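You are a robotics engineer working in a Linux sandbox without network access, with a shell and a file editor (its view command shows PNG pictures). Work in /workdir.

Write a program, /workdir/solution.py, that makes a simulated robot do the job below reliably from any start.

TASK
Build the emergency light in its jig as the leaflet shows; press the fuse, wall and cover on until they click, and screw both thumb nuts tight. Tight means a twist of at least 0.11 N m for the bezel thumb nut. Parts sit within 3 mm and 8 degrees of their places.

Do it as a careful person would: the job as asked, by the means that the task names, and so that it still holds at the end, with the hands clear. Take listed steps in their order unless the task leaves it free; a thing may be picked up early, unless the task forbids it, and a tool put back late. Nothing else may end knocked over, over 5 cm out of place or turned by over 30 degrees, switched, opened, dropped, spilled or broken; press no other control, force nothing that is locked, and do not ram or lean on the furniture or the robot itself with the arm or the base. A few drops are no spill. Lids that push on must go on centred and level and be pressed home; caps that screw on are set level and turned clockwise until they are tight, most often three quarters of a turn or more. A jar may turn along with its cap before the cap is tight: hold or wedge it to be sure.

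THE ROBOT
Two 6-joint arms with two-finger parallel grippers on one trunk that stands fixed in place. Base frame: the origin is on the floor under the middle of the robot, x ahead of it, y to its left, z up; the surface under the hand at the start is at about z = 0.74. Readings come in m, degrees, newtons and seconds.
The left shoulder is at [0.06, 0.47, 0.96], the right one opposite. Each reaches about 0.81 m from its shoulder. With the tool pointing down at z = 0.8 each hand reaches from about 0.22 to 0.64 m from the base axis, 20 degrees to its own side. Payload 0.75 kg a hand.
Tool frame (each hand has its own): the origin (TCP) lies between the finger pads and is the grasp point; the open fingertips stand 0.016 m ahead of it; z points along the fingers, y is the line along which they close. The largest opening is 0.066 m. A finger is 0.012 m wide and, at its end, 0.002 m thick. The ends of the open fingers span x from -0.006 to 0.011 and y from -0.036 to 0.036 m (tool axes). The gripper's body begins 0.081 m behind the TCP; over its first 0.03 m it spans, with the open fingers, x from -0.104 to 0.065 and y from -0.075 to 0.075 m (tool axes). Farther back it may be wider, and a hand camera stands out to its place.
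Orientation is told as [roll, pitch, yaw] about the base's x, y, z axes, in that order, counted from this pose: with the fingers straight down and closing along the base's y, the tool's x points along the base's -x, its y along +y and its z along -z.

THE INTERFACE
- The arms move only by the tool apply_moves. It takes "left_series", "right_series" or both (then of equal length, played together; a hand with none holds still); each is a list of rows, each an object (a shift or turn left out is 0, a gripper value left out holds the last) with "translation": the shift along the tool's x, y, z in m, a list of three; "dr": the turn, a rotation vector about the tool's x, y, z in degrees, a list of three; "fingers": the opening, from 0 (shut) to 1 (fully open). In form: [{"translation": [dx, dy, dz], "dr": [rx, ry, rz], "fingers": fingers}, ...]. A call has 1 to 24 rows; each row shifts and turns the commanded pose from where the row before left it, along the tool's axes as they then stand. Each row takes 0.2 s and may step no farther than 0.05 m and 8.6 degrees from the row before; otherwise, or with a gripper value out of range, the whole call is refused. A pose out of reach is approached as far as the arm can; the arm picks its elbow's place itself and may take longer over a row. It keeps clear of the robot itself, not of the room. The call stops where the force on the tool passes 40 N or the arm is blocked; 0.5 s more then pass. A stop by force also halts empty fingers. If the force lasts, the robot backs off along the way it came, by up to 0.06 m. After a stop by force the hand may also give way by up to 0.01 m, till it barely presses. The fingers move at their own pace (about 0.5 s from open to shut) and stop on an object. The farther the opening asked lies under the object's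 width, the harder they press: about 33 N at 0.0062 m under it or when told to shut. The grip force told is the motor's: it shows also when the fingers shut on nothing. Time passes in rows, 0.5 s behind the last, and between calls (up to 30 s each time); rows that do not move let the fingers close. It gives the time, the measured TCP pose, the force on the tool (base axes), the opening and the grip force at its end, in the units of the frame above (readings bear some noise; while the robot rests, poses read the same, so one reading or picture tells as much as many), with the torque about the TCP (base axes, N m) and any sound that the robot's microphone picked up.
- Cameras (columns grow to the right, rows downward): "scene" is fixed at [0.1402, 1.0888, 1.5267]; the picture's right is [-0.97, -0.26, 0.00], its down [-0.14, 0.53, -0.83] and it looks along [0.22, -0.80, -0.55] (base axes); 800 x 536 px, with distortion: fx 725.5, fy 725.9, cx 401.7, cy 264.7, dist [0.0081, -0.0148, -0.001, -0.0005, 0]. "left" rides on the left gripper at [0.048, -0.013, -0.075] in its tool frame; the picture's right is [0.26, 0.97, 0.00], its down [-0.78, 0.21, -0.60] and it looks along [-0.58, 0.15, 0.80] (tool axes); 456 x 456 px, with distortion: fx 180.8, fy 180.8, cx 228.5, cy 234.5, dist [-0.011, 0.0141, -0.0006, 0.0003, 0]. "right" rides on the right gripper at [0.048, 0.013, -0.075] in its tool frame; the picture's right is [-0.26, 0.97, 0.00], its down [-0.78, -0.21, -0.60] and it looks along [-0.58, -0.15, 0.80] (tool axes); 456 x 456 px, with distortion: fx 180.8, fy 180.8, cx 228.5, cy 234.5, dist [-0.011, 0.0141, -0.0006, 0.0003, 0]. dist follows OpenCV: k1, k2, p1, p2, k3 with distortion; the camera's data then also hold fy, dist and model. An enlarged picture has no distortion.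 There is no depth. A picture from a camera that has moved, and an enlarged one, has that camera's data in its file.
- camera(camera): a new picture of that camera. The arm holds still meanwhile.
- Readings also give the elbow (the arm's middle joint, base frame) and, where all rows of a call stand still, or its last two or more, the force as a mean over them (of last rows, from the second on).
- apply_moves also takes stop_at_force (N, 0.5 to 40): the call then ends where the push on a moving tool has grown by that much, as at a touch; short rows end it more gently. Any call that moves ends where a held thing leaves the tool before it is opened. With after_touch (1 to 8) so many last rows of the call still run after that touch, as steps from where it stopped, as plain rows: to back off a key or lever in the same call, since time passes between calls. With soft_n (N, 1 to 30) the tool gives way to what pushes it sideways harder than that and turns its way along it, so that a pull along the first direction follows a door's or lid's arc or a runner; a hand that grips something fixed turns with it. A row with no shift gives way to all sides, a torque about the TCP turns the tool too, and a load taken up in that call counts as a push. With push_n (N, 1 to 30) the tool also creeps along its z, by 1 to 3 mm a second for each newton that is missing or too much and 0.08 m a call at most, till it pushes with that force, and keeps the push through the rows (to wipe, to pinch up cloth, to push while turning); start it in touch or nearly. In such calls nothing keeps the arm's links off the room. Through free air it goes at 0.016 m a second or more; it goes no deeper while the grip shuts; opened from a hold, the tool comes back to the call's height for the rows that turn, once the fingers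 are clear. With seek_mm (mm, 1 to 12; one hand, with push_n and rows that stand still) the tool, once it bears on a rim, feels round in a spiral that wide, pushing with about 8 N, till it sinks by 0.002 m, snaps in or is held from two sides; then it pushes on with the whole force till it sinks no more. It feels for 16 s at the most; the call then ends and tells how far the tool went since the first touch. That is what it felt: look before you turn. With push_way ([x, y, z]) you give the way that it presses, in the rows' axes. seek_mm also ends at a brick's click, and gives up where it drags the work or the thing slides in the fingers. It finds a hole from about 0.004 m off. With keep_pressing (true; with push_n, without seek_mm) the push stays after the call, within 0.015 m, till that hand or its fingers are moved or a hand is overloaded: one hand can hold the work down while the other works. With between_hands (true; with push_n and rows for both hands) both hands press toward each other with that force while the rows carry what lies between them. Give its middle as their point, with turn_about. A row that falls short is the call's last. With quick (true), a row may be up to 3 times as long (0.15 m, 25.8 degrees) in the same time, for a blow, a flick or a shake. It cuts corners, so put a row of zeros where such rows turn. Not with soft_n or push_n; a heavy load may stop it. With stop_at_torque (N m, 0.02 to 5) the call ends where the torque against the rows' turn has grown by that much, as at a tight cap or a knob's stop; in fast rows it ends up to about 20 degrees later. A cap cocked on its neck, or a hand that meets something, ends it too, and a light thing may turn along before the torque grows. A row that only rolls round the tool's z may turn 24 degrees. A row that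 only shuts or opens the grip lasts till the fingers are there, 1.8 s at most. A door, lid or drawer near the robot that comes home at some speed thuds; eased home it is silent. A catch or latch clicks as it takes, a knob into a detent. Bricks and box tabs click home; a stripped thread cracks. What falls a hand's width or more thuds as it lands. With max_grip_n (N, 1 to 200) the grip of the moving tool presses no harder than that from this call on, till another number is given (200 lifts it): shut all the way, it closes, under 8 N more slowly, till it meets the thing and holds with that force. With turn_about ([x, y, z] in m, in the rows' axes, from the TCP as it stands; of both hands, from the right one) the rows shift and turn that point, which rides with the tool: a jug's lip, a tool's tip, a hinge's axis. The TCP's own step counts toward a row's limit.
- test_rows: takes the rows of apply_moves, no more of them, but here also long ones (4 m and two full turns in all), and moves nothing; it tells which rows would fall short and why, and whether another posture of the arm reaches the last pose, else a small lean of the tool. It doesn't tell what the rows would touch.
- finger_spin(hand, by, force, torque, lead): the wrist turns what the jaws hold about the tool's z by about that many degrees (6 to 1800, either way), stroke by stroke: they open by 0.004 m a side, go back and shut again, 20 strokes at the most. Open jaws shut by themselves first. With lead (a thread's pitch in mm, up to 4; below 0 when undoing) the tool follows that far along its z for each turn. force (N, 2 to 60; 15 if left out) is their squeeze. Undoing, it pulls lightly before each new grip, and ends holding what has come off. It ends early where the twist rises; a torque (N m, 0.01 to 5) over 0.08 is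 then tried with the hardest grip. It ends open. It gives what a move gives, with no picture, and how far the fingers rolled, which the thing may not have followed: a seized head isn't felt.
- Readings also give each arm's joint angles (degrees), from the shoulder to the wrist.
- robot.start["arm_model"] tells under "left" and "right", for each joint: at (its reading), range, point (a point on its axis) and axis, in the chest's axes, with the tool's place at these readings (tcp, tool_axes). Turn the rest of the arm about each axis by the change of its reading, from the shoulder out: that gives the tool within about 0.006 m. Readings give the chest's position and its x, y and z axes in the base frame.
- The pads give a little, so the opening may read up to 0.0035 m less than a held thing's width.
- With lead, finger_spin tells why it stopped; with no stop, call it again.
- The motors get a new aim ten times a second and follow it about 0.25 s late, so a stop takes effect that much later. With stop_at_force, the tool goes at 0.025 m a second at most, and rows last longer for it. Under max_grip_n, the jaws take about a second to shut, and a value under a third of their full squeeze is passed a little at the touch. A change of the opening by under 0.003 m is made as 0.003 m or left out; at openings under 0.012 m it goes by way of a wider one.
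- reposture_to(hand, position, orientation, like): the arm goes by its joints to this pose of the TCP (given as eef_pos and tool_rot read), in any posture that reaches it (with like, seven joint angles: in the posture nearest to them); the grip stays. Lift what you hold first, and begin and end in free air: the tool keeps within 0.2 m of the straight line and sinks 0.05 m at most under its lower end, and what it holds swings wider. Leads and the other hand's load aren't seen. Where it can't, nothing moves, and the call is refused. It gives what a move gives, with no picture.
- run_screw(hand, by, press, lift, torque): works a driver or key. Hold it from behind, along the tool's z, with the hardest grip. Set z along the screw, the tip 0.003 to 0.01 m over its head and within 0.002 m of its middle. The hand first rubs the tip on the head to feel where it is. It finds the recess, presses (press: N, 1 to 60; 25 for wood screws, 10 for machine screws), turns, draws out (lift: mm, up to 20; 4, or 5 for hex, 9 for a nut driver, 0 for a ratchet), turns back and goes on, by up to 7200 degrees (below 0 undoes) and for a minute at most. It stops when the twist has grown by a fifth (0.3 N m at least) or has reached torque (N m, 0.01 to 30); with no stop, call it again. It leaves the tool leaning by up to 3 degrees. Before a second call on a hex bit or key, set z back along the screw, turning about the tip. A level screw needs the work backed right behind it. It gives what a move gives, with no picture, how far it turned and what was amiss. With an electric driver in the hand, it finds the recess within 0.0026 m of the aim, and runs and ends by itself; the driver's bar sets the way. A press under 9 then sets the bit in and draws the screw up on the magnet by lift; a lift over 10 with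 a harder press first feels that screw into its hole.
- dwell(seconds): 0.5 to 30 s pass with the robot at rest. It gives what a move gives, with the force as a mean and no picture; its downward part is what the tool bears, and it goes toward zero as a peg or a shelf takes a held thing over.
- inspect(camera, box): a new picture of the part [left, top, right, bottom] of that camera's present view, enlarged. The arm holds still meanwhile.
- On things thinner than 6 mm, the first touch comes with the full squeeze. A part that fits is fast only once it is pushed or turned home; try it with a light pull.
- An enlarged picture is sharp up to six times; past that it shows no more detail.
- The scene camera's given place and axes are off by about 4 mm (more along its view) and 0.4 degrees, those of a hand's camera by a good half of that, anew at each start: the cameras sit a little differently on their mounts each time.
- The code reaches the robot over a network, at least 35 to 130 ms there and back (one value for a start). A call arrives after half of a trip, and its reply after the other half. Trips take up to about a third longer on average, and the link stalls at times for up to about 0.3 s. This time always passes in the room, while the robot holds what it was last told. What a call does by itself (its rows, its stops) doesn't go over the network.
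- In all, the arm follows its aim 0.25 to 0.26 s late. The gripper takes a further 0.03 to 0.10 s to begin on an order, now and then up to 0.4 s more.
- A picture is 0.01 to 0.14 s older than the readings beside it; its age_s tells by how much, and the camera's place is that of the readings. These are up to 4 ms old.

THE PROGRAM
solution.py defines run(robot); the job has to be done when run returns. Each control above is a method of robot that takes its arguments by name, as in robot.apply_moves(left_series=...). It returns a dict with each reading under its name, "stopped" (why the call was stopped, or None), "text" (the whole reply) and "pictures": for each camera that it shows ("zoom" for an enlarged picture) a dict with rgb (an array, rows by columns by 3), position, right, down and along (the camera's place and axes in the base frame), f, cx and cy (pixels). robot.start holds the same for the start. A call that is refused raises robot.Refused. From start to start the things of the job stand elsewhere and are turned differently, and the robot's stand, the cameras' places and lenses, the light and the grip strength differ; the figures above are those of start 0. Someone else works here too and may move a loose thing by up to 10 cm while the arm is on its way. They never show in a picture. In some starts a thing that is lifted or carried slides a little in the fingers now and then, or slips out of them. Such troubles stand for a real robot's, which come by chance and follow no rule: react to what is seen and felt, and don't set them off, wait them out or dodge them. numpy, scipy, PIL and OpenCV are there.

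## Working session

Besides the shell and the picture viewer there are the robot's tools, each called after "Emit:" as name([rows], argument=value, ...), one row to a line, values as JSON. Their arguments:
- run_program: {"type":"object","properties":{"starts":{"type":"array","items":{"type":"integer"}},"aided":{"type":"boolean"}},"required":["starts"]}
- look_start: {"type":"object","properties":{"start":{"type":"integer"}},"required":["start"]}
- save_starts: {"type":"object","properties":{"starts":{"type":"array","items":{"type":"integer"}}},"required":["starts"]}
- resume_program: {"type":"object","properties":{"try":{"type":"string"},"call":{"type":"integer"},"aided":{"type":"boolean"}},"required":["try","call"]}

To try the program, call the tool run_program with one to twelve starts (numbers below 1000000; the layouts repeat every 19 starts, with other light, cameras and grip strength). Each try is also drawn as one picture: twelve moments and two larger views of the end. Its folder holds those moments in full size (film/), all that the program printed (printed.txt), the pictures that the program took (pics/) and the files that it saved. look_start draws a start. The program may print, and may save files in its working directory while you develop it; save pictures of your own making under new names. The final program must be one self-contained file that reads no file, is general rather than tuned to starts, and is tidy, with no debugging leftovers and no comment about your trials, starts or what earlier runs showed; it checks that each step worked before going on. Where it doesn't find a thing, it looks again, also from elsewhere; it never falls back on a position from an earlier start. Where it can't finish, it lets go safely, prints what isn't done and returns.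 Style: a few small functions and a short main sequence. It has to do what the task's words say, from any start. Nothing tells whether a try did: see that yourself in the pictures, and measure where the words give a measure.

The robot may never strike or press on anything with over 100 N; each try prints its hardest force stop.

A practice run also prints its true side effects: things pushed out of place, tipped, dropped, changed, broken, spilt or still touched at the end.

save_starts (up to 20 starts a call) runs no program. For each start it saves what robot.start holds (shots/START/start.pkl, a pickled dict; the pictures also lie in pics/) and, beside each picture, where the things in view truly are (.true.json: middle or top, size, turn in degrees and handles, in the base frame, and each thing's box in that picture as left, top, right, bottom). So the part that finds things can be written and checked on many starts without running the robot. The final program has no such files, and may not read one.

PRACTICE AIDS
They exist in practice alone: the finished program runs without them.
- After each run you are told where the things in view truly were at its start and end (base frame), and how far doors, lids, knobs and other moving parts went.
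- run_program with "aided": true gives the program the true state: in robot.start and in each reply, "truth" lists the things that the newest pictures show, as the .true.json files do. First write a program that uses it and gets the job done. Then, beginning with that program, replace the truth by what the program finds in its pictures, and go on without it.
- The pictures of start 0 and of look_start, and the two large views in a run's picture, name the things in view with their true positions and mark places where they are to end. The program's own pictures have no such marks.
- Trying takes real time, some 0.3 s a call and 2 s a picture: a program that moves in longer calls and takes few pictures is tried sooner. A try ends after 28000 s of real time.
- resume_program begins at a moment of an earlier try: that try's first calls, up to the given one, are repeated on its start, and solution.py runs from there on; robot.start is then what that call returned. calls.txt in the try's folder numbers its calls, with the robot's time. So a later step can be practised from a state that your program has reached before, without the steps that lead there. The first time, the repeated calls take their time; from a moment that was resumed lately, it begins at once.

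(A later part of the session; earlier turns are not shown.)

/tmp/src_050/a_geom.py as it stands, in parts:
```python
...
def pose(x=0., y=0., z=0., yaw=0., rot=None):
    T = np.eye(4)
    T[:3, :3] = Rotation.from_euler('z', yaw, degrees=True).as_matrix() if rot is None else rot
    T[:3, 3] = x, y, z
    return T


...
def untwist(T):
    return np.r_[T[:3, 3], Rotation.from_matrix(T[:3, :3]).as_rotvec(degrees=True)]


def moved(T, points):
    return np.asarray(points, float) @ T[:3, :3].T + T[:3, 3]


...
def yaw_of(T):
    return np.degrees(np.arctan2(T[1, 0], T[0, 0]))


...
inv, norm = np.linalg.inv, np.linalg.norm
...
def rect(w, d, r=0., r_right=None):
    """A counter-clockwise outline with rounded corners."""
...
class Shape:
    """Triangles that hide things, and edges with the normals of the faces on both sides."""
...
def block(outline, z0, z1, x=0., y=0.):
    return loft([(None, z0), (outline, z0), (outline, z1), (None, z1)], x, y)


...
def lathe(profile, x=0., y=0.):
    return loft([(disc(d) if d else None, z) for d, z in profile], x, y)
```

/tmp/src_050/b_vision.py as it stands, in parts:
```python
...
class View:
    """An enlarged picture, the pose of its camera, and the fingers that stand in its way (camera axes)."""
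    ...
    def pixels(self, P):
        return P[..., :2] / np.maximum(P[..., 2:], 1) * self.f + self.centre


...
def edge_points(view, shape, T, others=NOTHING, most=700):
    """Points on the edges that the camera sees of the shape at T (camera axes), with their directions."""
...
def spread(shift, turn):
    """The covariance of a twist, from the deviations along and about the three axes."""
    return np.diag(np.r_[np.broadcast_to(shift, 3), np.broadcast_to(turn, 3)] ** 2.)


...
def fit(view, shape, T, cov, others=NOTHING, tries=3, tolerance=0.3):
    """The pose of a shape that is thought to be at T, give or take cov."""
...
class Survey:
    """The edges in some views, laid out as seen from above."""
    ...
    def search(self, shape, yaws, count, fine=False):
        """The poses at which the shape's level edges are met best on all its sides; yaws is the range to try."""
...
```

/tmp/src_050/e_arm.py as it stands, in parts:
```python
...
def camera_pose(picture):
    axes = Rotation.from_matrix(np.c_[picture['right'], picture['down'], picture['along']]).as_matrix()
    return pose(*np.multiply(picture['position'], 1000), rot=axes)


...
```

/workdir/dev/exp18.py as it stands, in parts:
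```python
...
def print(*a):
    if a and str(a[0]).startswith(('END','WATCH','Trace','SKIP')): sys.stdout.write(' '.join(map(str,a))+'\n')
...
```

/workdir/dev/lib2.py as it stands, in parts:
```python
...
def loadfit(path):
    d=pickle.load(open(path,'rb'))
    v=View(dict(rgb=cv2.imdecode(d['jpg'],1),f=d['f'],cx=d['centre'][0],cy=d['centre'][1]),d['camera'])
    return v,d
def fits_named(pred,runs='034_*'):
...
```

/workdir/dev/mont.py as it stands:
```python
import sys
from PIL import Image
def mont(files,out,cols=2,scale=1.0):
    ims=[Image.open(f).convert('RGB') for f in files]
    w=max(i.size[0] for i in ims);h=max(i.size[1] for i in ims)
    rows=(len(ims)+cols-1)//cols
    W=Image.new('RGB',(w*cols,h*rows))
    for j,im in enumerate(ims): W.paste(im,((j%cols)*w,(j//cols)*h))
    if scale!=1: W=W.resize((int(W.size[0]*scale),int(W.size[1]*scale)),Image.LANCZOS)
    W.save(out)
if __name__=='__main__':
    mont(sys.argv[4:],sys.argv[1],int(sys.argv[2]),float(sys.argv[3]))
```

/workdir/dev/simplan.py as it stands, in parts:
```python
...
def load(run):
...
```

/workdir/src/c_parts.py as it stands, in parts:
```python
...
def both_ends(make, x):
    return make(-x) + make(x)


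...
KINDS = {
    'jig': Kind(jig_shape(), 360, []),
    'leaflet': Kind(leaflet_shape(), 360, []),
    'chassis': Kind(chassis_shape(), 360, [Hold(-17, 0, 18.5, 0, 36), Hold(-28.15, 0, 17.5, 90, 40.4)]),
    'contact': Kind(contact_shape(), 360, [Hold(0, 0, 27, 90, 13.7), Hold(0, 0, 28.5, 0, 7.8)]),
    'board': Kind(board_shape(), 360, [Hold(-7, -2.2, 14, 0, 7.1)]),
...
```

```bash
cd /workdir; cat dev/harness.py dev/exp29.py dev/whole.py dev/mk.sh dev/final.sh dev/l.sh; cat /tmp/t54.py; cat /tmp/mont.py; ls runs | tail -30
```

```text
# ================================================================ DEV HARNESS
import pickle, time, signal, traceback, sys, os, json
np.set_printoptions(precision=2, suppress=True, linewidth=220)
LOG = open('log.txt', 'a')
SPY = None
RECORDS = []


def log(*a):
    LOG.write(' '.join(map(str, ['[%d %.0f]' % (SPY.n, SPY.clock) if SPY else '', *a])) + '\n'); LOG.flush()


def record(name, view, shape, before, seen, others):
    if name.startswith('sight') and not os.environ.get('ALLREC'):
        return
    d = untwist(inv(before) @ seen.pose)
    k = len(RECORDS)
    RECORDS.append(name)
    log('  fit#%d %s m=%.2f n=%d d=%s' % (k, name, seen.match, seen.points, d))
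    os.makedirs('fits', exist_ok=True)
    to = inv(view.camera)
    P, _ = edge_points(view, shape, to @ seen.pose, others.at(to))
    with open('fits/%04d.pkl' % k, 'wb') as f:
        pickle.dump(dict(name=name, n=SPY.n if SPY else 0, jpg=cv2.imencode('.jpg', view.rgb, [1, 93])[1], f=view.f, centre=view.centre,
                         camera=view.camera, before=before, pose=seen.pose, match=seen.match,
                         uv=view.pixels(moved(to @ seen.pose, P)).astype(np.float32), gap=getattr(view, 'gap', None),
                         mount=getattr(view, 'mount', None), scene=getattr(view, 'scene', None)), f)


def checkpoint(tag, bench, shots=None):
    arms = [dict({k: v for k, v in vars(a).items() if k not in ('robot', 'chain', 'sightings', 'finger_fits', 'held', 'reply', 'lens')},
                 held=a.held and a.held.name, chain=vars(a.chain), lens={k: v for k, v in a.lens.items() if k != 'rgb'},
                 reply={k: v for k, v in a.reply.items() if k != 'pictures'},
                 sightings=[(q, t.name, tuple(s)) for q, t, s in a.sightings], finger_fits=[tuple(s) for s in a.finger_fits]) for a in bench.arms]
    things = {n: {k: v for k, v in vars(t).items() if k not in ('kind', 'shape', 'corners')} for n, t in bench.things.items()}
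    for d in things.values():
        m = d.get('move')
        d['move'] = m and (m.cost, bench.arms.index(m.arm), tuple(m.grasp), m.ends)
    sh = [(dict(rgb=v.rgb, f=v.f, cx=v.centre[0], cy=v.centre[1]), v.camera, vars(v.fingers), bench.arms.index(a), q) for v, a, q in shots or []]
    things['$'] = {k: v for k, v in vars(bench).items() if k not in ('arms', 'things')}
    pickle.dump((arms, things, sh, SPY.n, dict(SPY.truth)), open('ck_%s.pkl' % tag.replace(' ', '_'), 'wb'))
    log('CHECKPOINT', tag, 'call', SPY.n)


def restore(path, robot):
    arms, things, sh, n, truth = pickle.load(open(path, 'rb'))
    b = Bench.__new__(Bench)
    b.things, b.arms = {}, []
    vars(b).update(things.pop('$', {}))
    for name, d in things.items():
        b.things[name] = Thing(name)
        vars(b.things[name]).update(d)
    for d in arms:
        a = Arm.__new__(Arm)
        vars(a).update(dict(clicks=0, opening=66, sag=np.zeros(6), balks=[]), **d)
        a.robot, a.held, a.chain = robot, d['held'] and b.things[d['held']], Chain.__new__(Chain)
        vars(a.chain).update(d['chain'])
        a.sightings, a.finger_fits = [(q, b.things[t], Fit(*s)) for q, t, s in d['sightings']], [Fit(*s) for s in d['finger_fits']]
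        if not hasattr(a, 'told_shift'):
            read = camera_pose(a.lens) @ inv(a.told_mount)
            a.told_mount = pose(*CAMERA_PLACE[a.side], rot=a.told_mount[:3, :3])
            a.told_shift = (camera_pose(a.lens) - read @ a.told_mount)[:3, 3]
        b.arms.append(a)
    for t in b.things.values():
        t.move = t.move and Move(t.move[0], b.arms[t.move[1]], Grasp(*t.move[2]), t.move[3])
    if robot:
        robot.n, robot.truth = n, truth
    return b, [(View(p, c, Shape(**f)), b.arms[i], q) for p, c, f, i, q in sh], truth


TRUE = {'chassis': 'light chassis', 'sink': 'heat sink', 'lens': 'lamp lens', 'cup': 'reflector cup', 'led': 'led module', 'bezel': 'lens bezel',
        'red contact': 'red battery contact', 'black contact': 'black battery contact', 'relay': 'changeover relay', 'board': 'charger board',
        'capacitor': 'capacitor', 'switch': 'switch panel', 'socket': 'socket panel', 'wall': 'housing wall', 'cover': 'lamp cover', 'fuse': 'fuse', 'nut': 'nut', 'jig': 'jig'}


def truth_of(thing):
    key = TRUE.get(thing.name) or TRUE[thing.name.split()[-1]]
    c = [t for t in SPY.last.get('truth') or [] if key in t['name']]
    if c:
        t = min(c, key=lambda t: norm(np.array(t['centre'][:2]) * 1000 - thing.pose[:2, 3]))
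        return np.array(t['centre']) * 1000, 'yaw', t['yaw'], 'tilt', t.get('tilt'), t['foot_top_z']


class Timeout(BaseException):
    pass


def _alarm(*a):
    raise Timeout()


class Spy:
    def __init__(s, robot):
        s.r, s.n, s.start, s.Refused, s.t0, s.truth, s.clock, s.last = robot, 0, robot.start, robot.Refused, time.time(), {}, 0, robot.start
        s.see(robot.start)

    def see(s, r):
        for t in r.get('truth') or []:
            s.truth[(t['name'], tuple(t['centre']))] = dict(t, call=s.n)

    def __getattr__(s, name):
        if name.startswith('__'):
        f = getattr(s.r, name)

        def call(**k):
            if time.time() - s.t0 > LIMIT:
                raise Timeout()
            s.n += 1
            r = f(**k)
            s.clock = r.get('clock', s.clock)
            s.last = r
            s.see(r)
            extra = [l for l in r['text'].split('\n') if not l.startswith(('clock', 'left_', 'right_', 'chest', 'left joints', 'right joints', 'truth', 'stops so far'))]
            if (extra and name != 'inspect') or r.get('heard'):
                log('TEXT', name, extra, repr(r.get('heard')))
            return r
        return call


_run = globals().get('run')
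_plan = plan


def plan(bench, thing):
    best = _plan(bench, thing)
    if best.arm: log('PLAN', thing.name, best.arm.side, 'cost %.1f' % best.cost, 'lean', round(np.degrees(np.arcsin(-best.grasp.tool[2, 0]))),
        'grasp', (best.grasp.tool @ PINCH)[:3, 3], round(yaw_of(best.grasp.tool @ pose(rot=DOWN))), 'to', best.ends[1][:3, 3], round(yaw_of(best.ends[1])),
        'stretch', [round(best.arm.chain.stretch(e @ best.grasp.tool)) for e in best.ends])
    return best



def run(robot):
    global SPY
    signal.signal(signal.SIGALRM, _alarm)
    signal.alarm(LIMIT + 60)
    SPY = spy = Spy(robot)
    try:
        dev_run(spy)
    except Timeout:
        print('WATCHDOG')
        traceback.print_exc(file=LOG)
    except Exception:
        traceback.print_exc(file=LOG)
        print('Trace', traceback.format_exc()[-300:])
    signal.alarm(0)
    LOG.flush()
    print('END calls', spy.n, 'clock', spy.clock, 'real', round(time.time() - spy.t0), 'cpu', round(time.process_time()))
LIMIT=900
def dev_run(robot):
    bench,_,_=restore('/workdir/runs/048_start72/ck_after_find_the_parts.pkl',robot)
    print(bring_forward(bench))
    print(persist(bench,fit_part,bench.things['chassis']))
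    persist(bench,clear_away)
LIMIT=4000
def dev_run(robot):
    _run(robot)
#!/bin/bash
# mk.sh experiment.py : builds a dev solution.py
cd /workdir; cat src/*.py dev/harness.py $1 > solution.py; python -c "import ast;ast.parse(open('solution.py').read())"
#!/bin/bash
# builds the stand-alone program
cd /workdir; cat src/*.py | grep -v '#DEV' > ${1:-solution.py}; python -c "import ast;ast.parse(open('${1:-solution.py}').read())"
#!/bin/bash
# l.sh run from to [extra grep -v]
grep -v "CHECKPOINT\|${4:-fit#\|settle}" /workdir/runs/$1/log.txt | sed 's/array(//g; s/  */ /g' | uniq | cut -c1-260 | awk -F'[][ ]' -v a=$2 -v b=$3 '$2>=a && $2<=b'
exec(open('/workdir/dev/lib2.py').read())
QUIET=True
for name in ('lens','sink','bezel'):
    out=[]
    for run,k,nm,m,n,path in fits_named(lambda nm,m,n: nm==name and m>.4,'04[78]_*'):
        v,d=loadfit(path)
        if norm((v.camera-d['pose'])[:3,3])<125 or norm((v.camera-d['pose'])[:3,3])>190: continue
        T=pose(*(d['pose'][:3,3]+np.random.normal(0,1.5,3)),yaw_of(d['pose']))
        fits=[fit(v,kind.shape,T,spread([4,4,3],[.3,.3,3])) for kind in (KINDS[name],OVERTURNED[name])]
        out.append('%.2f/%d:%.2f/%d=%d:%d'%(fits[0].match,fits[0].points,fits[1].match,fits[1].points,*[f.points*(f.match-.4) for f in fits]))
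    print(name,len(out),'  '.join(out))
for k in (590,610):
    j=json.load(open('/workdir/runs/050_start105/pics/%d_zoom.json'%k)); im=cv2.imread('/workdir/runs/050_start105/pics/%d_zoom.png'%k)[...,::-1]
    v=View(dict(j,rgb=np.ascontiguousarray(im)),camera_pose(j))
    for kind in (KINDS['lens'],OVERTURNED['lens']):
        fs=[fit(v,kind.shape,T,spread([5,5,6],[3,3,4])) for _,T in Survey([v]).search(kind.shape,(0,180),3)]
        f=max(fs,key=lambda f:f.match); print(k,round(f.match,2),f.points,f.pose[:3,3],round(f.points*(f.match-.4)))
import sys,glob,cv2,numpy as np
run,a,b=sys.argv[1],int(sys.argv[2]),int(sys.argv[3]); size=int(sys.argv[4]) if len(sys.argv)>4 else 260; cols=int(sys.argv[5]) if len(sys.argv)>5 else 6
fs=sorted((int(f.split('/')[-1].split('_')[0]),f) for f in glob.glob('/workdir/runs/%s/pics/*_zoom.png'%run))
ims=[]
for n,f in fs:
    if a<=n<=b:
        im=cv2.resize(cv2.imread(f),(size,size),interpolation=cv2.INTER_AREA); cv2.putText(im,str(n),(3,14),0,.5,(0,255,255)); ims.append(im)
while len(ims)%cols: ims.append(ims[0]*0)
cv2.imwrite('/tmp/w/m.png',np.vstack([np.hstack(ims[i:i+cols]) for i in range(0,len(ims),cols)])); print(len(ims))
047_start64
047_start65
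047_start66
047_start67
047_start68
048_start66
048_start69
048_start70
048_start71
048_start72
048_start73
048_start74
048_start75
048_start80
048_start83
048_start84
048_start86
049_start72
050_start102
050_start103
050_start104
050_start105
050_start88
050_start89
050_start90
050_start91
050_start92
050_start93
050_start94
050_start99
```

```bash
cd /workdir; cat dev/lib2.py; cat runs/050_start105/printed.txt; python /tmp/mont.py 050_start105 585 640 300 5
```

```text
import os,glob
os.makedirs('/tmp/w',exist_ok=True);os.chdir('/tmp/w')
for f in sorted(glob.glob('/workdir/src/*.py')): exec(compile(open(f).read(),f,'exec'))
exec(open('/workdir/dev/harness.py').read())
exec('\n'.join(open('/workdir/dev/lib.py').read().split('\n')[2:]))
QUIET=False
def log(*a):
    if not QUIET: print(*a)
def record(*a): pass
def checkpoint(*a): pass
def fitpic(run,k,size=300,gamma=.7,dots=True):
    d=pickle.load(open(glob.glob(f'/workdir/runs/{run}/fits/%04d.pkl'%k)[0],'rb'));im=(255*(cv2.imdecode(d['jpg'],1)/255.)**gamma).astype(np.uint8)
    s=size/456;im=cv2.resize(im,(size,size),interpolation=cv2.INTER_AREA if s<1 else cv2.INTER_CUBIC)
    if dots:
        for u in (d['uv']+.5)*s-.5: cv2.circle(im,(int(u[0]*16),int(u[1]*16)),9,(255,0,255),-1,cv2.LINE_AA,4)
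    cv2.putText(im,'%d %s %.2f'%(k,d['name'],d['match']),(3,12),0,.42,(255,255,0));return im
def loadfit(path):
    d=pickle.load(open(path,'rb'))
    v=View(dict(rgb=cv2.imdecode(d['jpg'],1),f=d['f'],cx=d['centre'][0],cy=d['centre'][1]),d['camera'])
    return v,d
def fits_named(pred,runs='034_*'):
    out=[]
    for r in sorted(glob.glob('/workdir/runs/'+runs)):
        for l in open(r+'/log.txt'):
            if 'fit#' in l:
                k=int(l.split('fit#')[1].split()[0]); name=l.split('fit#')[1].split(' ',1)[1].split(' m=')[0]; m=float(l.split(' m=')[1].split()[0]); n=int(l[1:].split()[0])
                if pred(name,m,n): out.append((r.split('/')[-1],k,name,m,n,r+'/fits/%04d.pkl'%k))
    return out
the fingers missed the sink
the left arm stopped: stopped in row 6 (left hand): the held thing left the tool; the commanded pose is now the measured one
the lens has slipped out of the fingers
The light is built.
20
```

View /tmp/w/m.png

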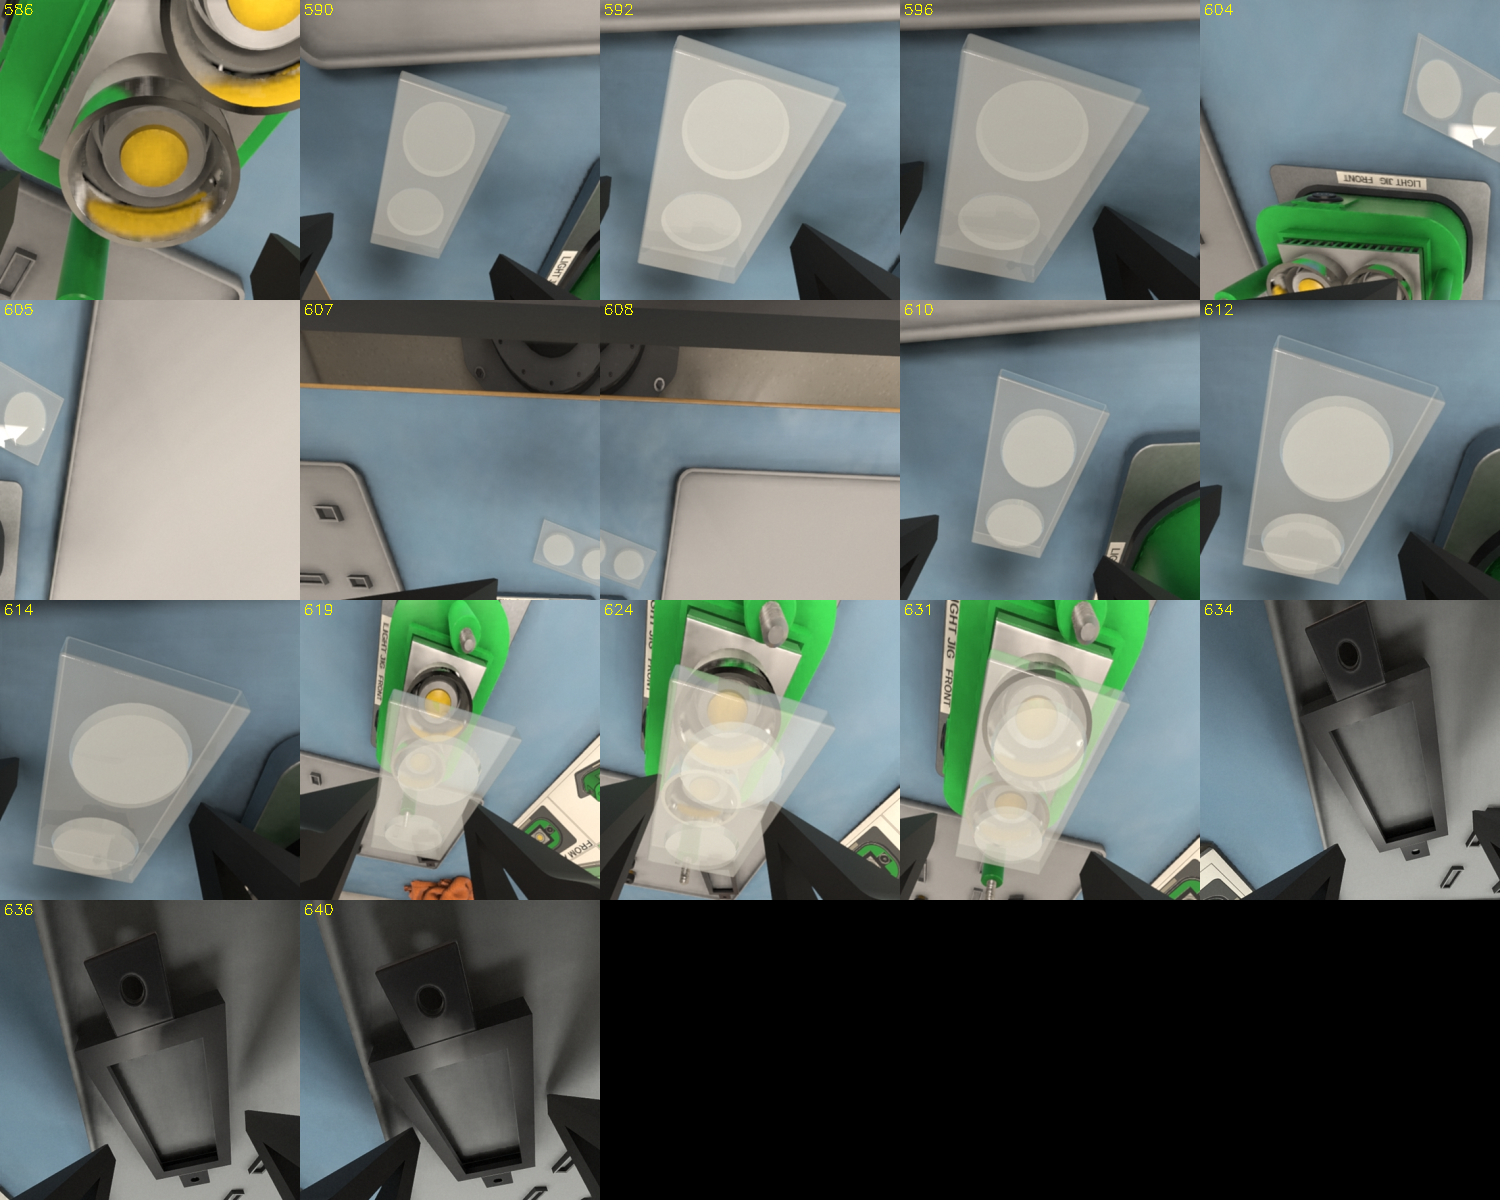

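```bash
cd /workdir; cat src/a_geom.py src/e_arm.py
```

```text
"""Builds the emergency light in its jig.

The hand cameras find each part by fitting its shape to enlarged pictures; views of the jig correct the arms' readings.
Each part is fetched by the arm that reaches it best, seated, and looked at again before the next one is begun.
"""
from collections import namedtuple
from contextlib import suppress
from functools import lru_cache
from itertools import takewhile

import cv2
import numpy as np
from scipy.spatial.transform import Rotation


# ---------------------------------------------------------------- poses (4 x 4, mm and degrees)

def pose(x=0., y=0., z=0., yaw=0., rot=None):
    T = np.eye(4)
    T[:3, :3] = Rotation.from_euler('z', yaw, degrees=True).as_matrix() if rot is None else rot
    T[:3, 3] = x, y, z
    return T


def twist(v):
    """The pose of a shift v[:3] and a rotation vector v[3:]."""
    return pose(*v[:3], rot=Rotation.from_rotvec(v[3:], degrees=True).as_matrix())


def untwist(T):
    return np.r_[T[:3, 3], Rotation.from_matrix(T[:3, :3]).as_rotvec(degrees=True)]


def moved(T, points):
    return np.asarray(points, float) @ T[:3, :3].T + T[:3, 3]


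def raised(T, height):
    return pose(z=height) @ T


def gap_between(A, B):
    """The shift of B from A and its turn, both in the base's axes."""
    return np.r_[B[:3, 3] - A[:3, 3], untwist(B @ inv(A))[3:]]


def carried(cov, X):
    """The covariance of a twist of the frame X, told for the frame that X is given in."""
    R = X[:3, :3]
    A = np.block([[R, np.radians(np.cross(X[:3, 3], R.T).T)], [0 * R, R]])
    return A @ cov @ A.T


def yaw_of(T):
    return np.degrees(np.arctan2(T[1, 0], T[0, 0]))


def wrap(angle):
    return (angle + 180) % 360 - 180


def unit(v):
    return v / (np.linalg.norm(v, axis=-1, keepdims=True) + 1e-12)


inv, norm = np.linalg.inv, np.linalg.norm


# ---------------------------------------------------------------- shapes

def rect(w, d, r=0., r_right=None):
    """A counter-clockwise outline with rounded corners."""
    if not r and not r_right:
        return np.array([[w, d], [-w, d], [-w, -d], [w, -d]]) / 2
    r_right = r if r_right is None else r_right
    points = []
    for k, (sx, sy, q) in enumerate([(1, 1, r_right), (-1, 1, r), (-1, -1, r), (1, -1, r_right)]):
        a = np.radians(90 * k + np.linspace(0, 90, 10 if q else 1))
        points.append(np.c_[sx * (w / 2 - q) + q * np.cos(a), sy * (d / 2 - q) + q * np.sin(a)])
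    return np.vstack(points)


def disc(d, n=36):
    a = np.arange(n) * 2 * np.pi / n
    return np.c_[np.cos(a), np.sin(a)] * d / 2


class Shape:
    """Triangles that hide things, and edges with the normals of the faces on both sides."""

    def __init__(self, tris, edges, normals):
        self.tris, self.edges, self.normals = tris, edges, normals

    def __add__(self, other):
        return Shape(*(np.concatenate(p) for p in zip(vars(self).values(), vars(other).values())))

    def at(self, T):
        return Shape(moved(T, self.tris), moved(T, self.edges), self.normals @ T[:3, :3].T)

    def hiding_only(self):
        return Shape(self.tris, self.edges[:0], self.normals[:0])

    def corners(self):
        return np.unique(np.r_[self.tris.reshape(-1, 3), self.edges[:, 0]].round(1), axis=0)


NOTHING = Shape(np.zeros((0, 3, 3)), np.zeros((0, 2, 3)), np.zeros((0, 2, 3)))


def loft(rings, x=0., y=0.):
    """The surface through (outline, height) rings; an outline of None closes it."""
    full = next(o for o, _ in rings if o is not None)
    V = np.array([np.c_[(0 * full + full.mean(0) if o is None else o) + (x, y), z + np.zeros(len(full))]
                  for o, z in rings])
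    W = np.roll(V, -1, 1)
    N = unit(np.cross(W[1:] - V[:-1], V[1:] - W[:-1]))
    padded = np.pad(N, ((1, 1), (0, 0), (0, 0)))
    tris = np.r_[np.stack([V[:-1], W[:-1], W[1:]], 2), np.stack([V[:-1], W[1:], V[1:]], 2)]
    edges = np.r_[np.stack([V, W], 2), np.stack([W[:-1], W[1:]], 2)]
    normals = np.r_[np.stack([padded[:-1], padded[1:]], 2), np.stack([N, np.roll(N, -1, 1)], 2)]
    return Shape(tris.reshape(-1, 3, 3), edges.reshape(-1, 2, 3), normals.reshape(-1, 2, 3))


def block(outline, z0, z1, x=0., y=0.):
    return loft([(None, z0), (outline, z0), (outline, z1), (None, z1)], x, y)


def tube(outer, inner, z0, z1, x=0., y=0.):
    return loft([(outer, z0), (outer, z1), (inner, z1), (inner, z0)], x, y)


def lathe(profile, x=0., y=0.):
    return loft([(disc(d) if d else None, z) for d, z in profile], x, y)


class Mishap(Exception):
    """Something did not go as planned."""


def camera_pose(picture):
    axes = Rotation.from_matrix(np.c_[picture['right'], picture['down'], picture['along']]).as_matrix()
    return pose(*np.multiply(picture['position'], 1000), rot=axes)


def eased(count):
    pace = np.r_[0.5, np.ones(max(count - 3, 0)), 0.5, 0.15]
    return np.cumsum(pace) / pace.sum()


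CAMERA_PLACE = {'left': (47.7, -12.7, -74.9), 'right': (47.7, 12.7, -74.9)}
JERK = np.array([0.04, 0.08, 0.3, 0.2, 0.18, 0.2])
STIFFNESS = np.array([100, 300, 300, 90, 115, 9])
SOME_JOINTS = list(np.ndindex(*[2] * 6))[1:]


class Arm:
    """One arm: where its hand truly is, and moves that allow for the friction in its joints."""

    def __init__(self, robot, side):
        self.robot, self.side, self.lens = robot, side, robot.start['pictures'][side]
        self.chain = Chain(robot.start['arm_model'][side], robot.start['chest position'])
        self.offsets, self.sightings, self.finger_fits = np.zeros(6), [], []
        self.held, self.opening, self.clicks, self.balks = None, 66, 0, []
        self.note(robot.start)
        read, camera = self.chain.forward(self.q)[0], camera_pose(self.lens)
        self.mount = self.told_mount = pose(*CAMERA_PLACE[side], rot=(inv(read) @ camera)[:3, :3])
        self.told_shift = (camera - read @ self.mount)[:3, 3]
        self.lose_aim()

    def note(self, reply):
        turn = Rotation.from_euler('xyz', reply[self.side + '_tool_rot'], degrees=True).as_matrix() @ DOWN
        read = pose(*np.multiply(reply[self.side + '_eef_pos'], 1000), rot=turn)
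        self.q = self.chain.inverse(read, np.array(reply[self.side + '_joint angles'])[self.chain.used])
        self.gap, self.reply = 1000 * reply[self.side + '_finger_gap'], reply
        self.listen(reply)

    def listen(self, reply):
        self.clicks += any(sound in str(reply.get('heard')) for sound in ('snap', 'click'))

    @property
    def tcp(self):
        return self.chain.forward(self.q + self.offsets)[0]

    @property
    def rest(self):
        """The true joint angles that the arm would come to if it touched nothing."""
        return self.aim - self.sag - self.slack + self.offsets

    def lose_aim(self):
        """After a stop, the commanded pose is known only roughly."""
        self.aim, self.sag, self.slack, self.adrift = self.q.copy(), np.zeros(6), np.zeros(6), True

    def regain_aim(self):
        """Commands the present pose outright; for free air."""
        if self.adrift:
            T = self.chain.forward(self.q)[0]
            turn = Rotation.from_matrix(T[:3, :3] @ DOWN).as_euler('xyz', degrees=True)
            self.aim, self.slack, self.adrift = self.q.copy(), np.zeros(6), False
            with suppress(self.robot.Refused):
                self.note(self.robot.reposture_to(hand=self.side, position=(T[:3, 3] / 1000).tolist(),
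                                                  orientation=turn.tolist(), like=list(self.reply[self.side + '_joint angles'])))

    def play(self):
        """How far each joint's aim runs ahead before the joint follows; the shoulder's grows with its load."""
        reach = norm((moved(self.tcp, [0, 0, -WRIST / 2]) - self.chain.shoulder)[:2])
        return np.array([0.12, reach / 590, 0.21, 0.17, 0.23, 0.18])

    def send(self, rows):
        try:
            self.note(self.robot.apply_moves(**{self.side + '_series': rows}))
            trouble = self.reply['stopped'] or ('out of reach' in self.reply['text'] and 'out of reach')
        except self.robot.Refused as refusal:
            trouble = refusal
        if trouble:
            self.lose_aim()
            raise Mishap(f'the {self.side} arm stopped: {trouble}')

    def command(self, aims, opening=None):
        """Sends the motors' aims, one to a row."""
        path = [self.aim]
        for aim in aims:
            step = untwist(inv(self.chain.forward(path[-1])[0]) @ self.chain.forward(aim)[0])
            path += list(np.linspace(path[-1], aim, 2 + int(max(norm(step[:3]) / 48, norm(step[3:]) / 8.3)))[1:])
        poses, self.aim = [self.chain.forward(q)[0] for q in path], path[-1]
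        steps = [untwist(inv(A) @ B) for A, B in zip(poses, poses[1:])]
        rows = [{'translation': (v[:3] / 1000).tolist(), 'dr': v[3:].tolist()} for v in steps]
        if opening is not None:
            rows[0]['fingers'], self.opening = opening / 66, opening
        for first in range(0, len(rows), 24):
            self.send(rows[first:first + 24])

    def follow(self, path, opening=None, touching=False):
        """Runs through the given true joint angles. Unless it is touching something, the arm shows how much it sags."""
        if not touching:
            self.sag = self.aim - self.q - self.slack
        play, last, aims = self.play(), self.rest, []
        for q in path:
            moving = abs(q - last) > 0.02
            self.slack, last = np.where(moving, play * np.sign(q - last), self.slack), np.where(moving, q, last)
            aims.append(last - self.offsets + self.sag + self.slack)
        self.command(aims, opening)

    def trace(self, poses, opening=None, touching=False):
        path = [self.q + self.offsets]
        for T in poses:
            path.append(self.chain.inverse(self.chain.within_reach(T), path[-1]))
        self.follow(path[1:], opening, touching)

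    def line(self, goal, pace=22., opening=None, touching=False):
        """Moves the tool straight, by pace millimetres a row."""
        start = self.chain.forward(self.rest)[0] if touching else self.tcp
        way = gap_between(start, goal)
        rows = 2 + int(np.ceil(max(norm(way[:3]) / pace, norm(way[3:]) / 5)))
        self.trace([pose(*(start[:3, 3] + t * way[:3]), rot=twist(t * way)[:3, :3] @ start[:3, :3]) for t in eased(rows)],
                   opening, touching)

    def wiggle(self, goal, drop, radius, turns=2, touching=False):
        """Comes down to the goal in small circles, so that a part finds its lead-in and does not wedge."""
        t = np.arange(1, 8 * turns + 1) / (8 * turns)
        around = radius * np.minimum(1, 4 - 4 * t) * np.exp(2j * np.pi * turns * t)
        heights = drop * np.maximum(0, 1 - 1.5 * t)
        self.trace([pose(c.real, c.imag, z) @ goal for c, z in zip(around, heights)], touching=touching)

    def push(self, forces, tip, origin=None):
        """Pushes with the point tip (tool axes), a force (base axes) to a row, by the give of each joint from the origin on."""
        q = self.q if origin is None else self.chain.inverse(origin, self.q + self.offsets) - self.offsets
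        torques = np.degrees(np.array(forces) @ self.motions(tip)[1][:3]) / 1000
        slacks = self.play() * np.clip(torques / 0.3, -1, 1)
        self.slack = slacks[-1]
        self.command(q + self.sag + slacks + np.degrees(torques / STIFFNESS))

    def press(self, force, tip):
        self.push([(0, 0, -force)] * 3, tip)

    def rock(self, origin, tip, force=3.5, radial=3.2, across=2.6):
        """Presses down with a sideways force that goes round and grows, so that a part finds its lead-in and slides down it."""
        around = np.r_[0, np.linspace(0.3, 1, 19), 0.5, 0, 0] * np.exp(1j * np.arange(23) * np.pi / 4)
        forces = np.c_[radial * around.real, across * around.imag, np.full(23, -force)]
        self.push(moved(pose(yaw=self.chain.bearing(origin[:3, 3])), forces), tip, origin)

    def press_to_click(self, tip):
        clicks = self.clicks
        with suppress(Mishap):
            for force in (8, 13, 18, 22, 25, 28, 28):
                if self.clicks == clicks:
                    self.press(force, tip)
                    log('    press', force, self.tcp[:3, 3], self.reply[self.side + '_ft_force'], self.gap)  #DEV

    def swing(self, goal, opening=None):
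        """Moves each joint evenly to its angle for the goal."""
        ends = np.array([self.q + self.offsets, self.chain.posture(goal)])
        poses = [self.chain.forward(q)[0] for q in np.linspace(*ends, 11)]
        steps = np.array([gap_between(A, B) for A, B in zip(poses, poses[1:])])
        rows = 10 * max(norm(steps[:, :3], axis=1).max() / 45, norm(steps[:, 3:], axis=1).max() / 7.8)
        legs = 1 + int(rows / 21)
        stops = np.linspace(*ends, legs + 1)
        for a, b in zip(stops, stops[1:]):
            self.follow([a + t * (b - a) for t in eased(3 + int(rows / legs))], opening)

    def motions(self, tip):
        """The pose of the point tip (tool axes), and its shift and turn (base axes) for a degree of each joint."""
        T, J = self.chain.forward(self.q + self.offsets)
        return T @ pose(*tip), np.r_[T[:3, :3] @ (J[:3] + np.radians(np.cross(J[3:].T, tip)).T), T[:3, :3] @ J[3:]]

    def settle(self, goal, tip, within, height=2.5, size=30., tries=2):
        """Brings the point tip (tool axes) to its place. Joints slip by jerks, so as few as will do are moved."""
        for k in range(tries + 1):
            here, J = self.motions(tip)
            W = np.diag([1, 1, within / height] + [np.radians(size)] * 3)
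            miss, J = W @ gap_between(here, goal @ pose(*tip)), W @ J
            log('   settle', miss, gap_between(here, goal @ pose(*tip))[2:])  #DEV
            if k == tries or (norm(miss[:2]) < within and norm(miss[2:]) < 1.3 * within):
                return
            steps = [np.linalg.lstsq(J * used, miss, rcond=None)[0] for used in SOME_JOINTS]
            step = min(steps, key=lambda step: norm(np.r_[J @ step - miss, norm(J, axis=0) * JERK * (abs(step) > 1e-6)]))
            self.follow([self.q + self.offsets + step * t for t in (0.8, 1)])

    def clamp(self, outward=False):
        self.send([{'fingers': float(outward)}])

    def release(self, opening=None):
        """Sets the fingers to the opening, or to the one that they had before they were clamped."""
        self.opening = self.opening if opening is None else opening
        self.send([{'fingers': self.opening / 66}])

    def zoom(self, box):
        reply = self.robot.inspect(camera=self.side, box=[int(v) for v in box])
        picture = reply['pictures']['zoom']
        self.listen(reply)
        self.q = self.chain.inverse(pose(*-self.told_shift) @ camera_pose(picture) @ inv(self.told_mount), self.q)
        return View(picture, self.tcp @ self.mount, finger_shape(self.gap).at(inv(self.mount)))

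    def look(self, points, margin=8.):
        """An enlarged view of the points and the margin around them."""
        P = moved(inv(self.tcp @ self.mount), points)
        depth = np.maximum(P[:, 2:], 30)
        uv = P[:, :2] / depth * self.lens['f'] + (self.lens['cx'], self.lens['cy'])
        low, high = (uv - margin * self.lens['f'] / depth).min(0), (uv + margin * self.lens['f'] / depth).max(0)
        size = np.clip((high - low).max(), 76, 260)
        corner = np.clip((low + high - size) / 2, 0, 455 - size)
        return self.zoom(np.r_[corner, corner + size])

    def viewpoint(self, point, distance, turn=0., lean=0.):
        """A tool pose from which the camera has the point in the clear part of its view."""
        bearing = self.chain.bearing(point)
        for tip in range(0, 70, 2):
            R = pose(yaw=bearing) @ twist([0, 0, 0, 0, -tip, 0]) @ tool(0, 0, 0, turn, lean)
            T = pose(*(point - moved(R, self.told_mount[:3, 3] + (0, 0, distance)))) @ R
            if self.chain.stretch(T) < REACH - 20:
                break
        return T
```

```bash
cd /workdir; cat > /tmp/t55.py <<'EOF'
exec(open('/workdir/dev/lib2.py').read())
QUIET=True
def lens(plate,boss):
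    solid = block(rect(84, 43.7), plate, plate+8.4) + both_ends(lambda x: lathe([(32, boss), (0, boss)], x), 20.5)
    return Shape(solid.tris[:0], solid.edges, solid.normals)
A,B=lens(5,0),lens(0,13.4)
rng=np.random.default_rng(0)
rows=[]
for run,k,nm,m,n,path in fits_named(lambda nm,m,n: nm=='lens' and m>.4,'04[78]_*'):
    v,d=loadfit(path)
    dist=norm((v.camera-d['pose'])[:3,3])
    if dist>190: continue
    T=pose(*(d['pose'][:3,3]+rng.normal(0,1.5,3)),yaw_of(d['pose']))
    fits=[fit(v,s,T,spread([4,4,3],[.3,.3,3])) for s in (A,B)]
    rows.append((dist,fits[0].match,fits[1].match,fits[0].points,fits[1].points))
rows=np.array(sorted(rows))
for r in rows: print('%.0f %.2f %.2f d=%.2f  %d %d'%(r[0],r[1],r[2],r[1]-r[2],r[3],r[4]), end=' | ')
print()
for k in (590,592,596,610,612,614):
    j=json.load(open('/workdir/runs/050_start105/pics/%d_zoom.json'%k)); im=cv2.imread('/workdir/runs/050_start105/pics/%d_zoom.png'%k)[...,::-1]
    v=View(dict(j,rgb=np.ascontiguousarray(im)),camera_pose(j))
    for s in (A,B):
        fs=[fit(v,s,T,spread([5,5,6],[3,3,4])) for _,T in Survey([v]).search(s,(0,180),3)]
        f=max(fs,key=lambda f:f.match); print(k,round(f.match,2),f.points,f.pose[:3,3],round(norm((v.camera-f.pose)[:3,3])))
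EOF
export OMP_NUM_THREADS=1 OPENBLAS_NUM_THREADS=1; timeout 500 python /tmp/t55.py
```

```text
100 0.48 0.53 d=-0.05  566 572 | 101 0.57 0.53 d=0.04  565 576 | 101 0.70 0.63 d=0.07  577 585 | 101 0.62 0.59 d=0.03  574 581 | 102 0.51 0.59 d=-0.07  565 570 | 103 0.65 0.59 d=0.05  569 571 | 104 0.54 0.50 d=0.04  575 575 | 105 0.49 0.51 d=-0.02  582 573 | 105 0.71 0.64 d=0.07  591 597 | 105 0.62 0.59 d=0.04  572 573 | 105 0.67 0.61 d=0.06  584 590 | 106 0.48 0.49 d=-0.02  564 552 | 106 0.54 0.51 d=0.03  573 584 | 106 0.54 0.51 d=0.03  556 571 | 107 0.43 0.35 d=0.07  548 551 | 107 0.43 0.43 d=0.01  575 575 | 107 0.63 0.58 d=0.05  583 585 | 108 0.71 0.61 d=0.10  552 568 | 108 0.52 0.51 d=0.01  580 586 | 109 0.51 0.48 d=0.03  544 563 | 109 0.67 0.61 d=0.06  546 554 | 109 0.72 0.63 d=0.10  554 562 | 109 0.50 0.58 d=-0.08  559 560 | 110 0.57 0.54 d=0.03  568 570 | 110 0.62 0.43 d=0.19  551 549 | 111 0.73 0.61 d=0.12  556 572 | 111 0.55 0.51 d=0.03  547 559 | 112 0.67 0.60 d=0.07  573 576 | 112 0.51 0.59 d=-0.09  566 569 | 113 0.53 0.52 d=0.01  562 555 | 113 0.67 0.60 d=0.07  578 580 | 114 0.50 0.52 d=-0.02  610 587 | 115 0.72 0.63 d=0.10  564 571 | 115 0.53 0.50 d=0.03  547 557 | 115 0.69 0.62 d=0.07  561 568 | 116 0.66 0.60 d=0.05  571 572 | 116 0.43 0.47 d=-0.04  574 569 | 117 0.54 0.52 d=0.02  566 572 | 118 0.53 0.51 d=0.02  542 557 | 118 0.44 0.40 d=0.04  539 526 | 119 0.63 0.57 d=0.06  587 592 | 120 0.70 0.62 d=0.08  547 563 | 120 0.55 0.52 d=0.03  537 556 | 121 0.50 0.52 d=-0.02  523 534 | 122 0.62 0.55 d=0.07  541 556 | 122 0.70 0.61 d=0.09  542 557 | 123 0.64 0.56 d=0.08  582 588 | 129 0.54 0.49 d=0.04  397 406 | 130 0.52 0.55 d=-0.03  406 411 | 130 0.58 0.54 d=0.04  421 422 | 133 0.64 0.56 d=0.07  392 398 | 134 0.42 0.43 d=-0.01  531 525 | 135 0.64 0.56 d=0.08  397 400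 | 135 0.58 0.54 d=0.04  394 397 | 135 0.63 0.54 d=0.09  380 382 | 136 0.54 0.54 d=0.01  385 407 | 136 0.53 0.49 d=0.04  393 402 | 137 0.58 0.53 d=0.05  391 397 | 137 0.52 0.47 d=0.05  391 395 | 137 0.52 0.51 d=0.01  382 385 | 137 0.56 0.51 d=0.04  392 391 | 139 0.41 0.47 d=-0.06  385 385 | 139 0.64 0.57 d=0.07  392 397 | 139 0.66 0.60 d=0.06  392 394 | 139 0.52 0.50 d=0.02  381 372 | 139 0.42 0.42 d=-0.00  541 536 | 139 0.67 0.57 d=0.11  389 394 | 142 0.47 0.44 d=0.03  389 393 | 143 0.44 0.40 d=0.04  378 388 | 145 0.66 0.57 d=0.08  429 433 | 145 0.64 0.52 d=0.12  389 392 | 145 0.64 0.56 d=0.08  392 403 | 146 0.62 0.57 d=0.05  397 401 | 147 0.65 0.57 d=0.09  391 401 | 148 0.52 0.51 d=0.00  371 381 | 
590 0.68 390 [292.6   89.02 739.42] 145
590 0.58 400 [292.51  88.92 744.56] 140
592 0.72 548 [291.57  88.65 739.49] 118
592 0.53 476 [307.2  131.16 738.92] 99
596 0.72 564 [291.39  88.98 739.26] 107
596 0.55 591 [296.21 101.9  744.4 ] 94
610 0.59 389 [325.06  81.13 735.77] 145
610 0.6 448 [323.98  79.65 734.61] 147
612 0.6 547 [324.37  81.28 736.48] 118
612 0.69 552 [324.73  80.1  739.89] 116
614 0.63 564 [323.8   81.23 736.51] 106
614 0.69 544 [322.96  80.72 735.16] 108
```

```bash
cd /workdir; cat > /tmp/t56.py <<'EOF'
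exec(open('/workdir/dev/lib2.py').read())
QUIET=True
def clear(solid): return Shape(solid.tris[:0], solid.edges, solid.normals)
plate=clear(block(rect(84, 43.7), 5, 13.4))
def bosses(z,d=32): return clear(both_ends(lambda x: lathe([(d, z), (0, z)], x), 20.5))
ims=[]
for k,T in ((592,pose(291.57,88.65,739.49)),(612,pose(324.7,80.1,735))):
    j=json.load(open('/workdir/runs/050_start105/pics/%d_zoom.json'%k)); im=cv2.imread('/workdir/runs/050_start105/pics/%d_zoom.png'%k)[...,::-1]
    v=View(dict(j,rgb=np.ascontiguousarray(im)),camera_pose(j))
    fs=[fit(v,plate,T,spread([5,5,6],[3,3,4])) for _,T in Survey([v]).search(KINDS['lens'].shape,(0,180),3)]
    f=max(fs,key=lambda f:f.match); print(k,f.match,f.pose[:3,3],untwist(f.pose)[3:])
    big=cv2.resize(np.clip((im.astype(float)-60)*1.7,0,255).astype(np.uint8)[...,::-1].copy(),(912,912),interpolation=cv2.INTER_CUBIC)
    to=inv(v.camera)
    for s,c in ((plate,(255,0,255)),(bosses(0),(0,0,255)),(bosses(18.4),(255,0,0))):
        P,_=edge_points(v,s,to@f.pose)
        for u in (v.pixels(moved(to@f.pose,P))[::2]+.5)*2-.5: cv2.circle(big,(int(u[0]*16),int(u[1]*16)),16,c,-1,cv2.LINE_AA,4)
    ims.append(big)
    for z in np.arange(-4,24,2):
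        print(z,[round(fit(v,bosses(z,d),f.pose,spread(.2,.1)).match,2) for d in (30,31,32,33,34)])
cv2.imwrite('/tmp/w/m.png',np.hstack(ims))
EOF
export OMP_NUM_THREADS=1 OPENBLAS_NUM_THREADS=1; timeout 500 python /tmp/t56.py | sed 's/np.float64//g'
```

```text
592 0.9350946049158538 [291.57  88.68 739.63] [-0.69 -1.83 69.1 ]
-4 [(0.12), (0.13), (0.14), (0.13), (0.15)]
-2 [(0.22), (0.47), (0.32), (0.29), (0.24)]
0 [(0.67), (0.5), (0.36), (0.3), (0.17)]
2 [(0.7), (0.39), (0.43), (0.85), (0.43)]
4 [(0.29), (0.38), (0.8), (0.79), (0.42)]
6 [(0.33), (0.41), (0.81), (0.37), (0.25)]
8 [(0.13), (0.11), (0.11), (0.13), (0.18)]
10 [(0.13), (0.12), (0.11), (0.1), (0.1)]
12 [(0.08), (0.08), (0.07), (0.07), (0.09)]
14 [(0.07), (0.08), (0.08), (0.09), (0.08)]
16 [(0.1), (0.09), (0.06), (0.09), (0.13)]
18 [(0.11), (0.14), (0.18), (0.18), (0.13)]
20 [(0.13), (0.16), (0.15), (0.13), (0.1)]
22 [(0.11), (0.1), (0.09), (0.08), (0.1)]
612 0.9219507563570765 [324.4   81.2  736.41] [-0.65 -1.73 68.25]
-4 [(0.07), (0.08), (0.1), (0.08), (0.06)]
-2 [(0.05), (0.09), (0.08), (0.1), (0.09)]
0 [(0.09), (0.06), (0.08), (0.09), (0.11)]
2 [(0.08), (0.1), (0.1), (0.08), (0.09)]
4 [(0.07), (0.08), (0.08), (0.08), (0.09)]
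6 [(0.08), (0.07), (0.07), (0.08), (0.08)]
8 [(0.22), (0.16), (0.14), (0.13), (0.13)]
10 [(0.27), (0.26), (0.26), (0.13), (0.12)]
12 [(0.26), (0.33), (0.45), (0.86), (0.6)]
14 [(0.56), (0.39), (0.77), (0.85), (0.56)]
16 [(0.85), (0.61), (0.76), (0.57), (0.43)]
18 [(0.86), (0.45), (0.43), (0.36), (0.23)]
20 [(0.21), (0.32), (0.33), (0.29), (0.23)]
22 [(0.19), (0.2), (0.18), (0.18), (0.21)]
```

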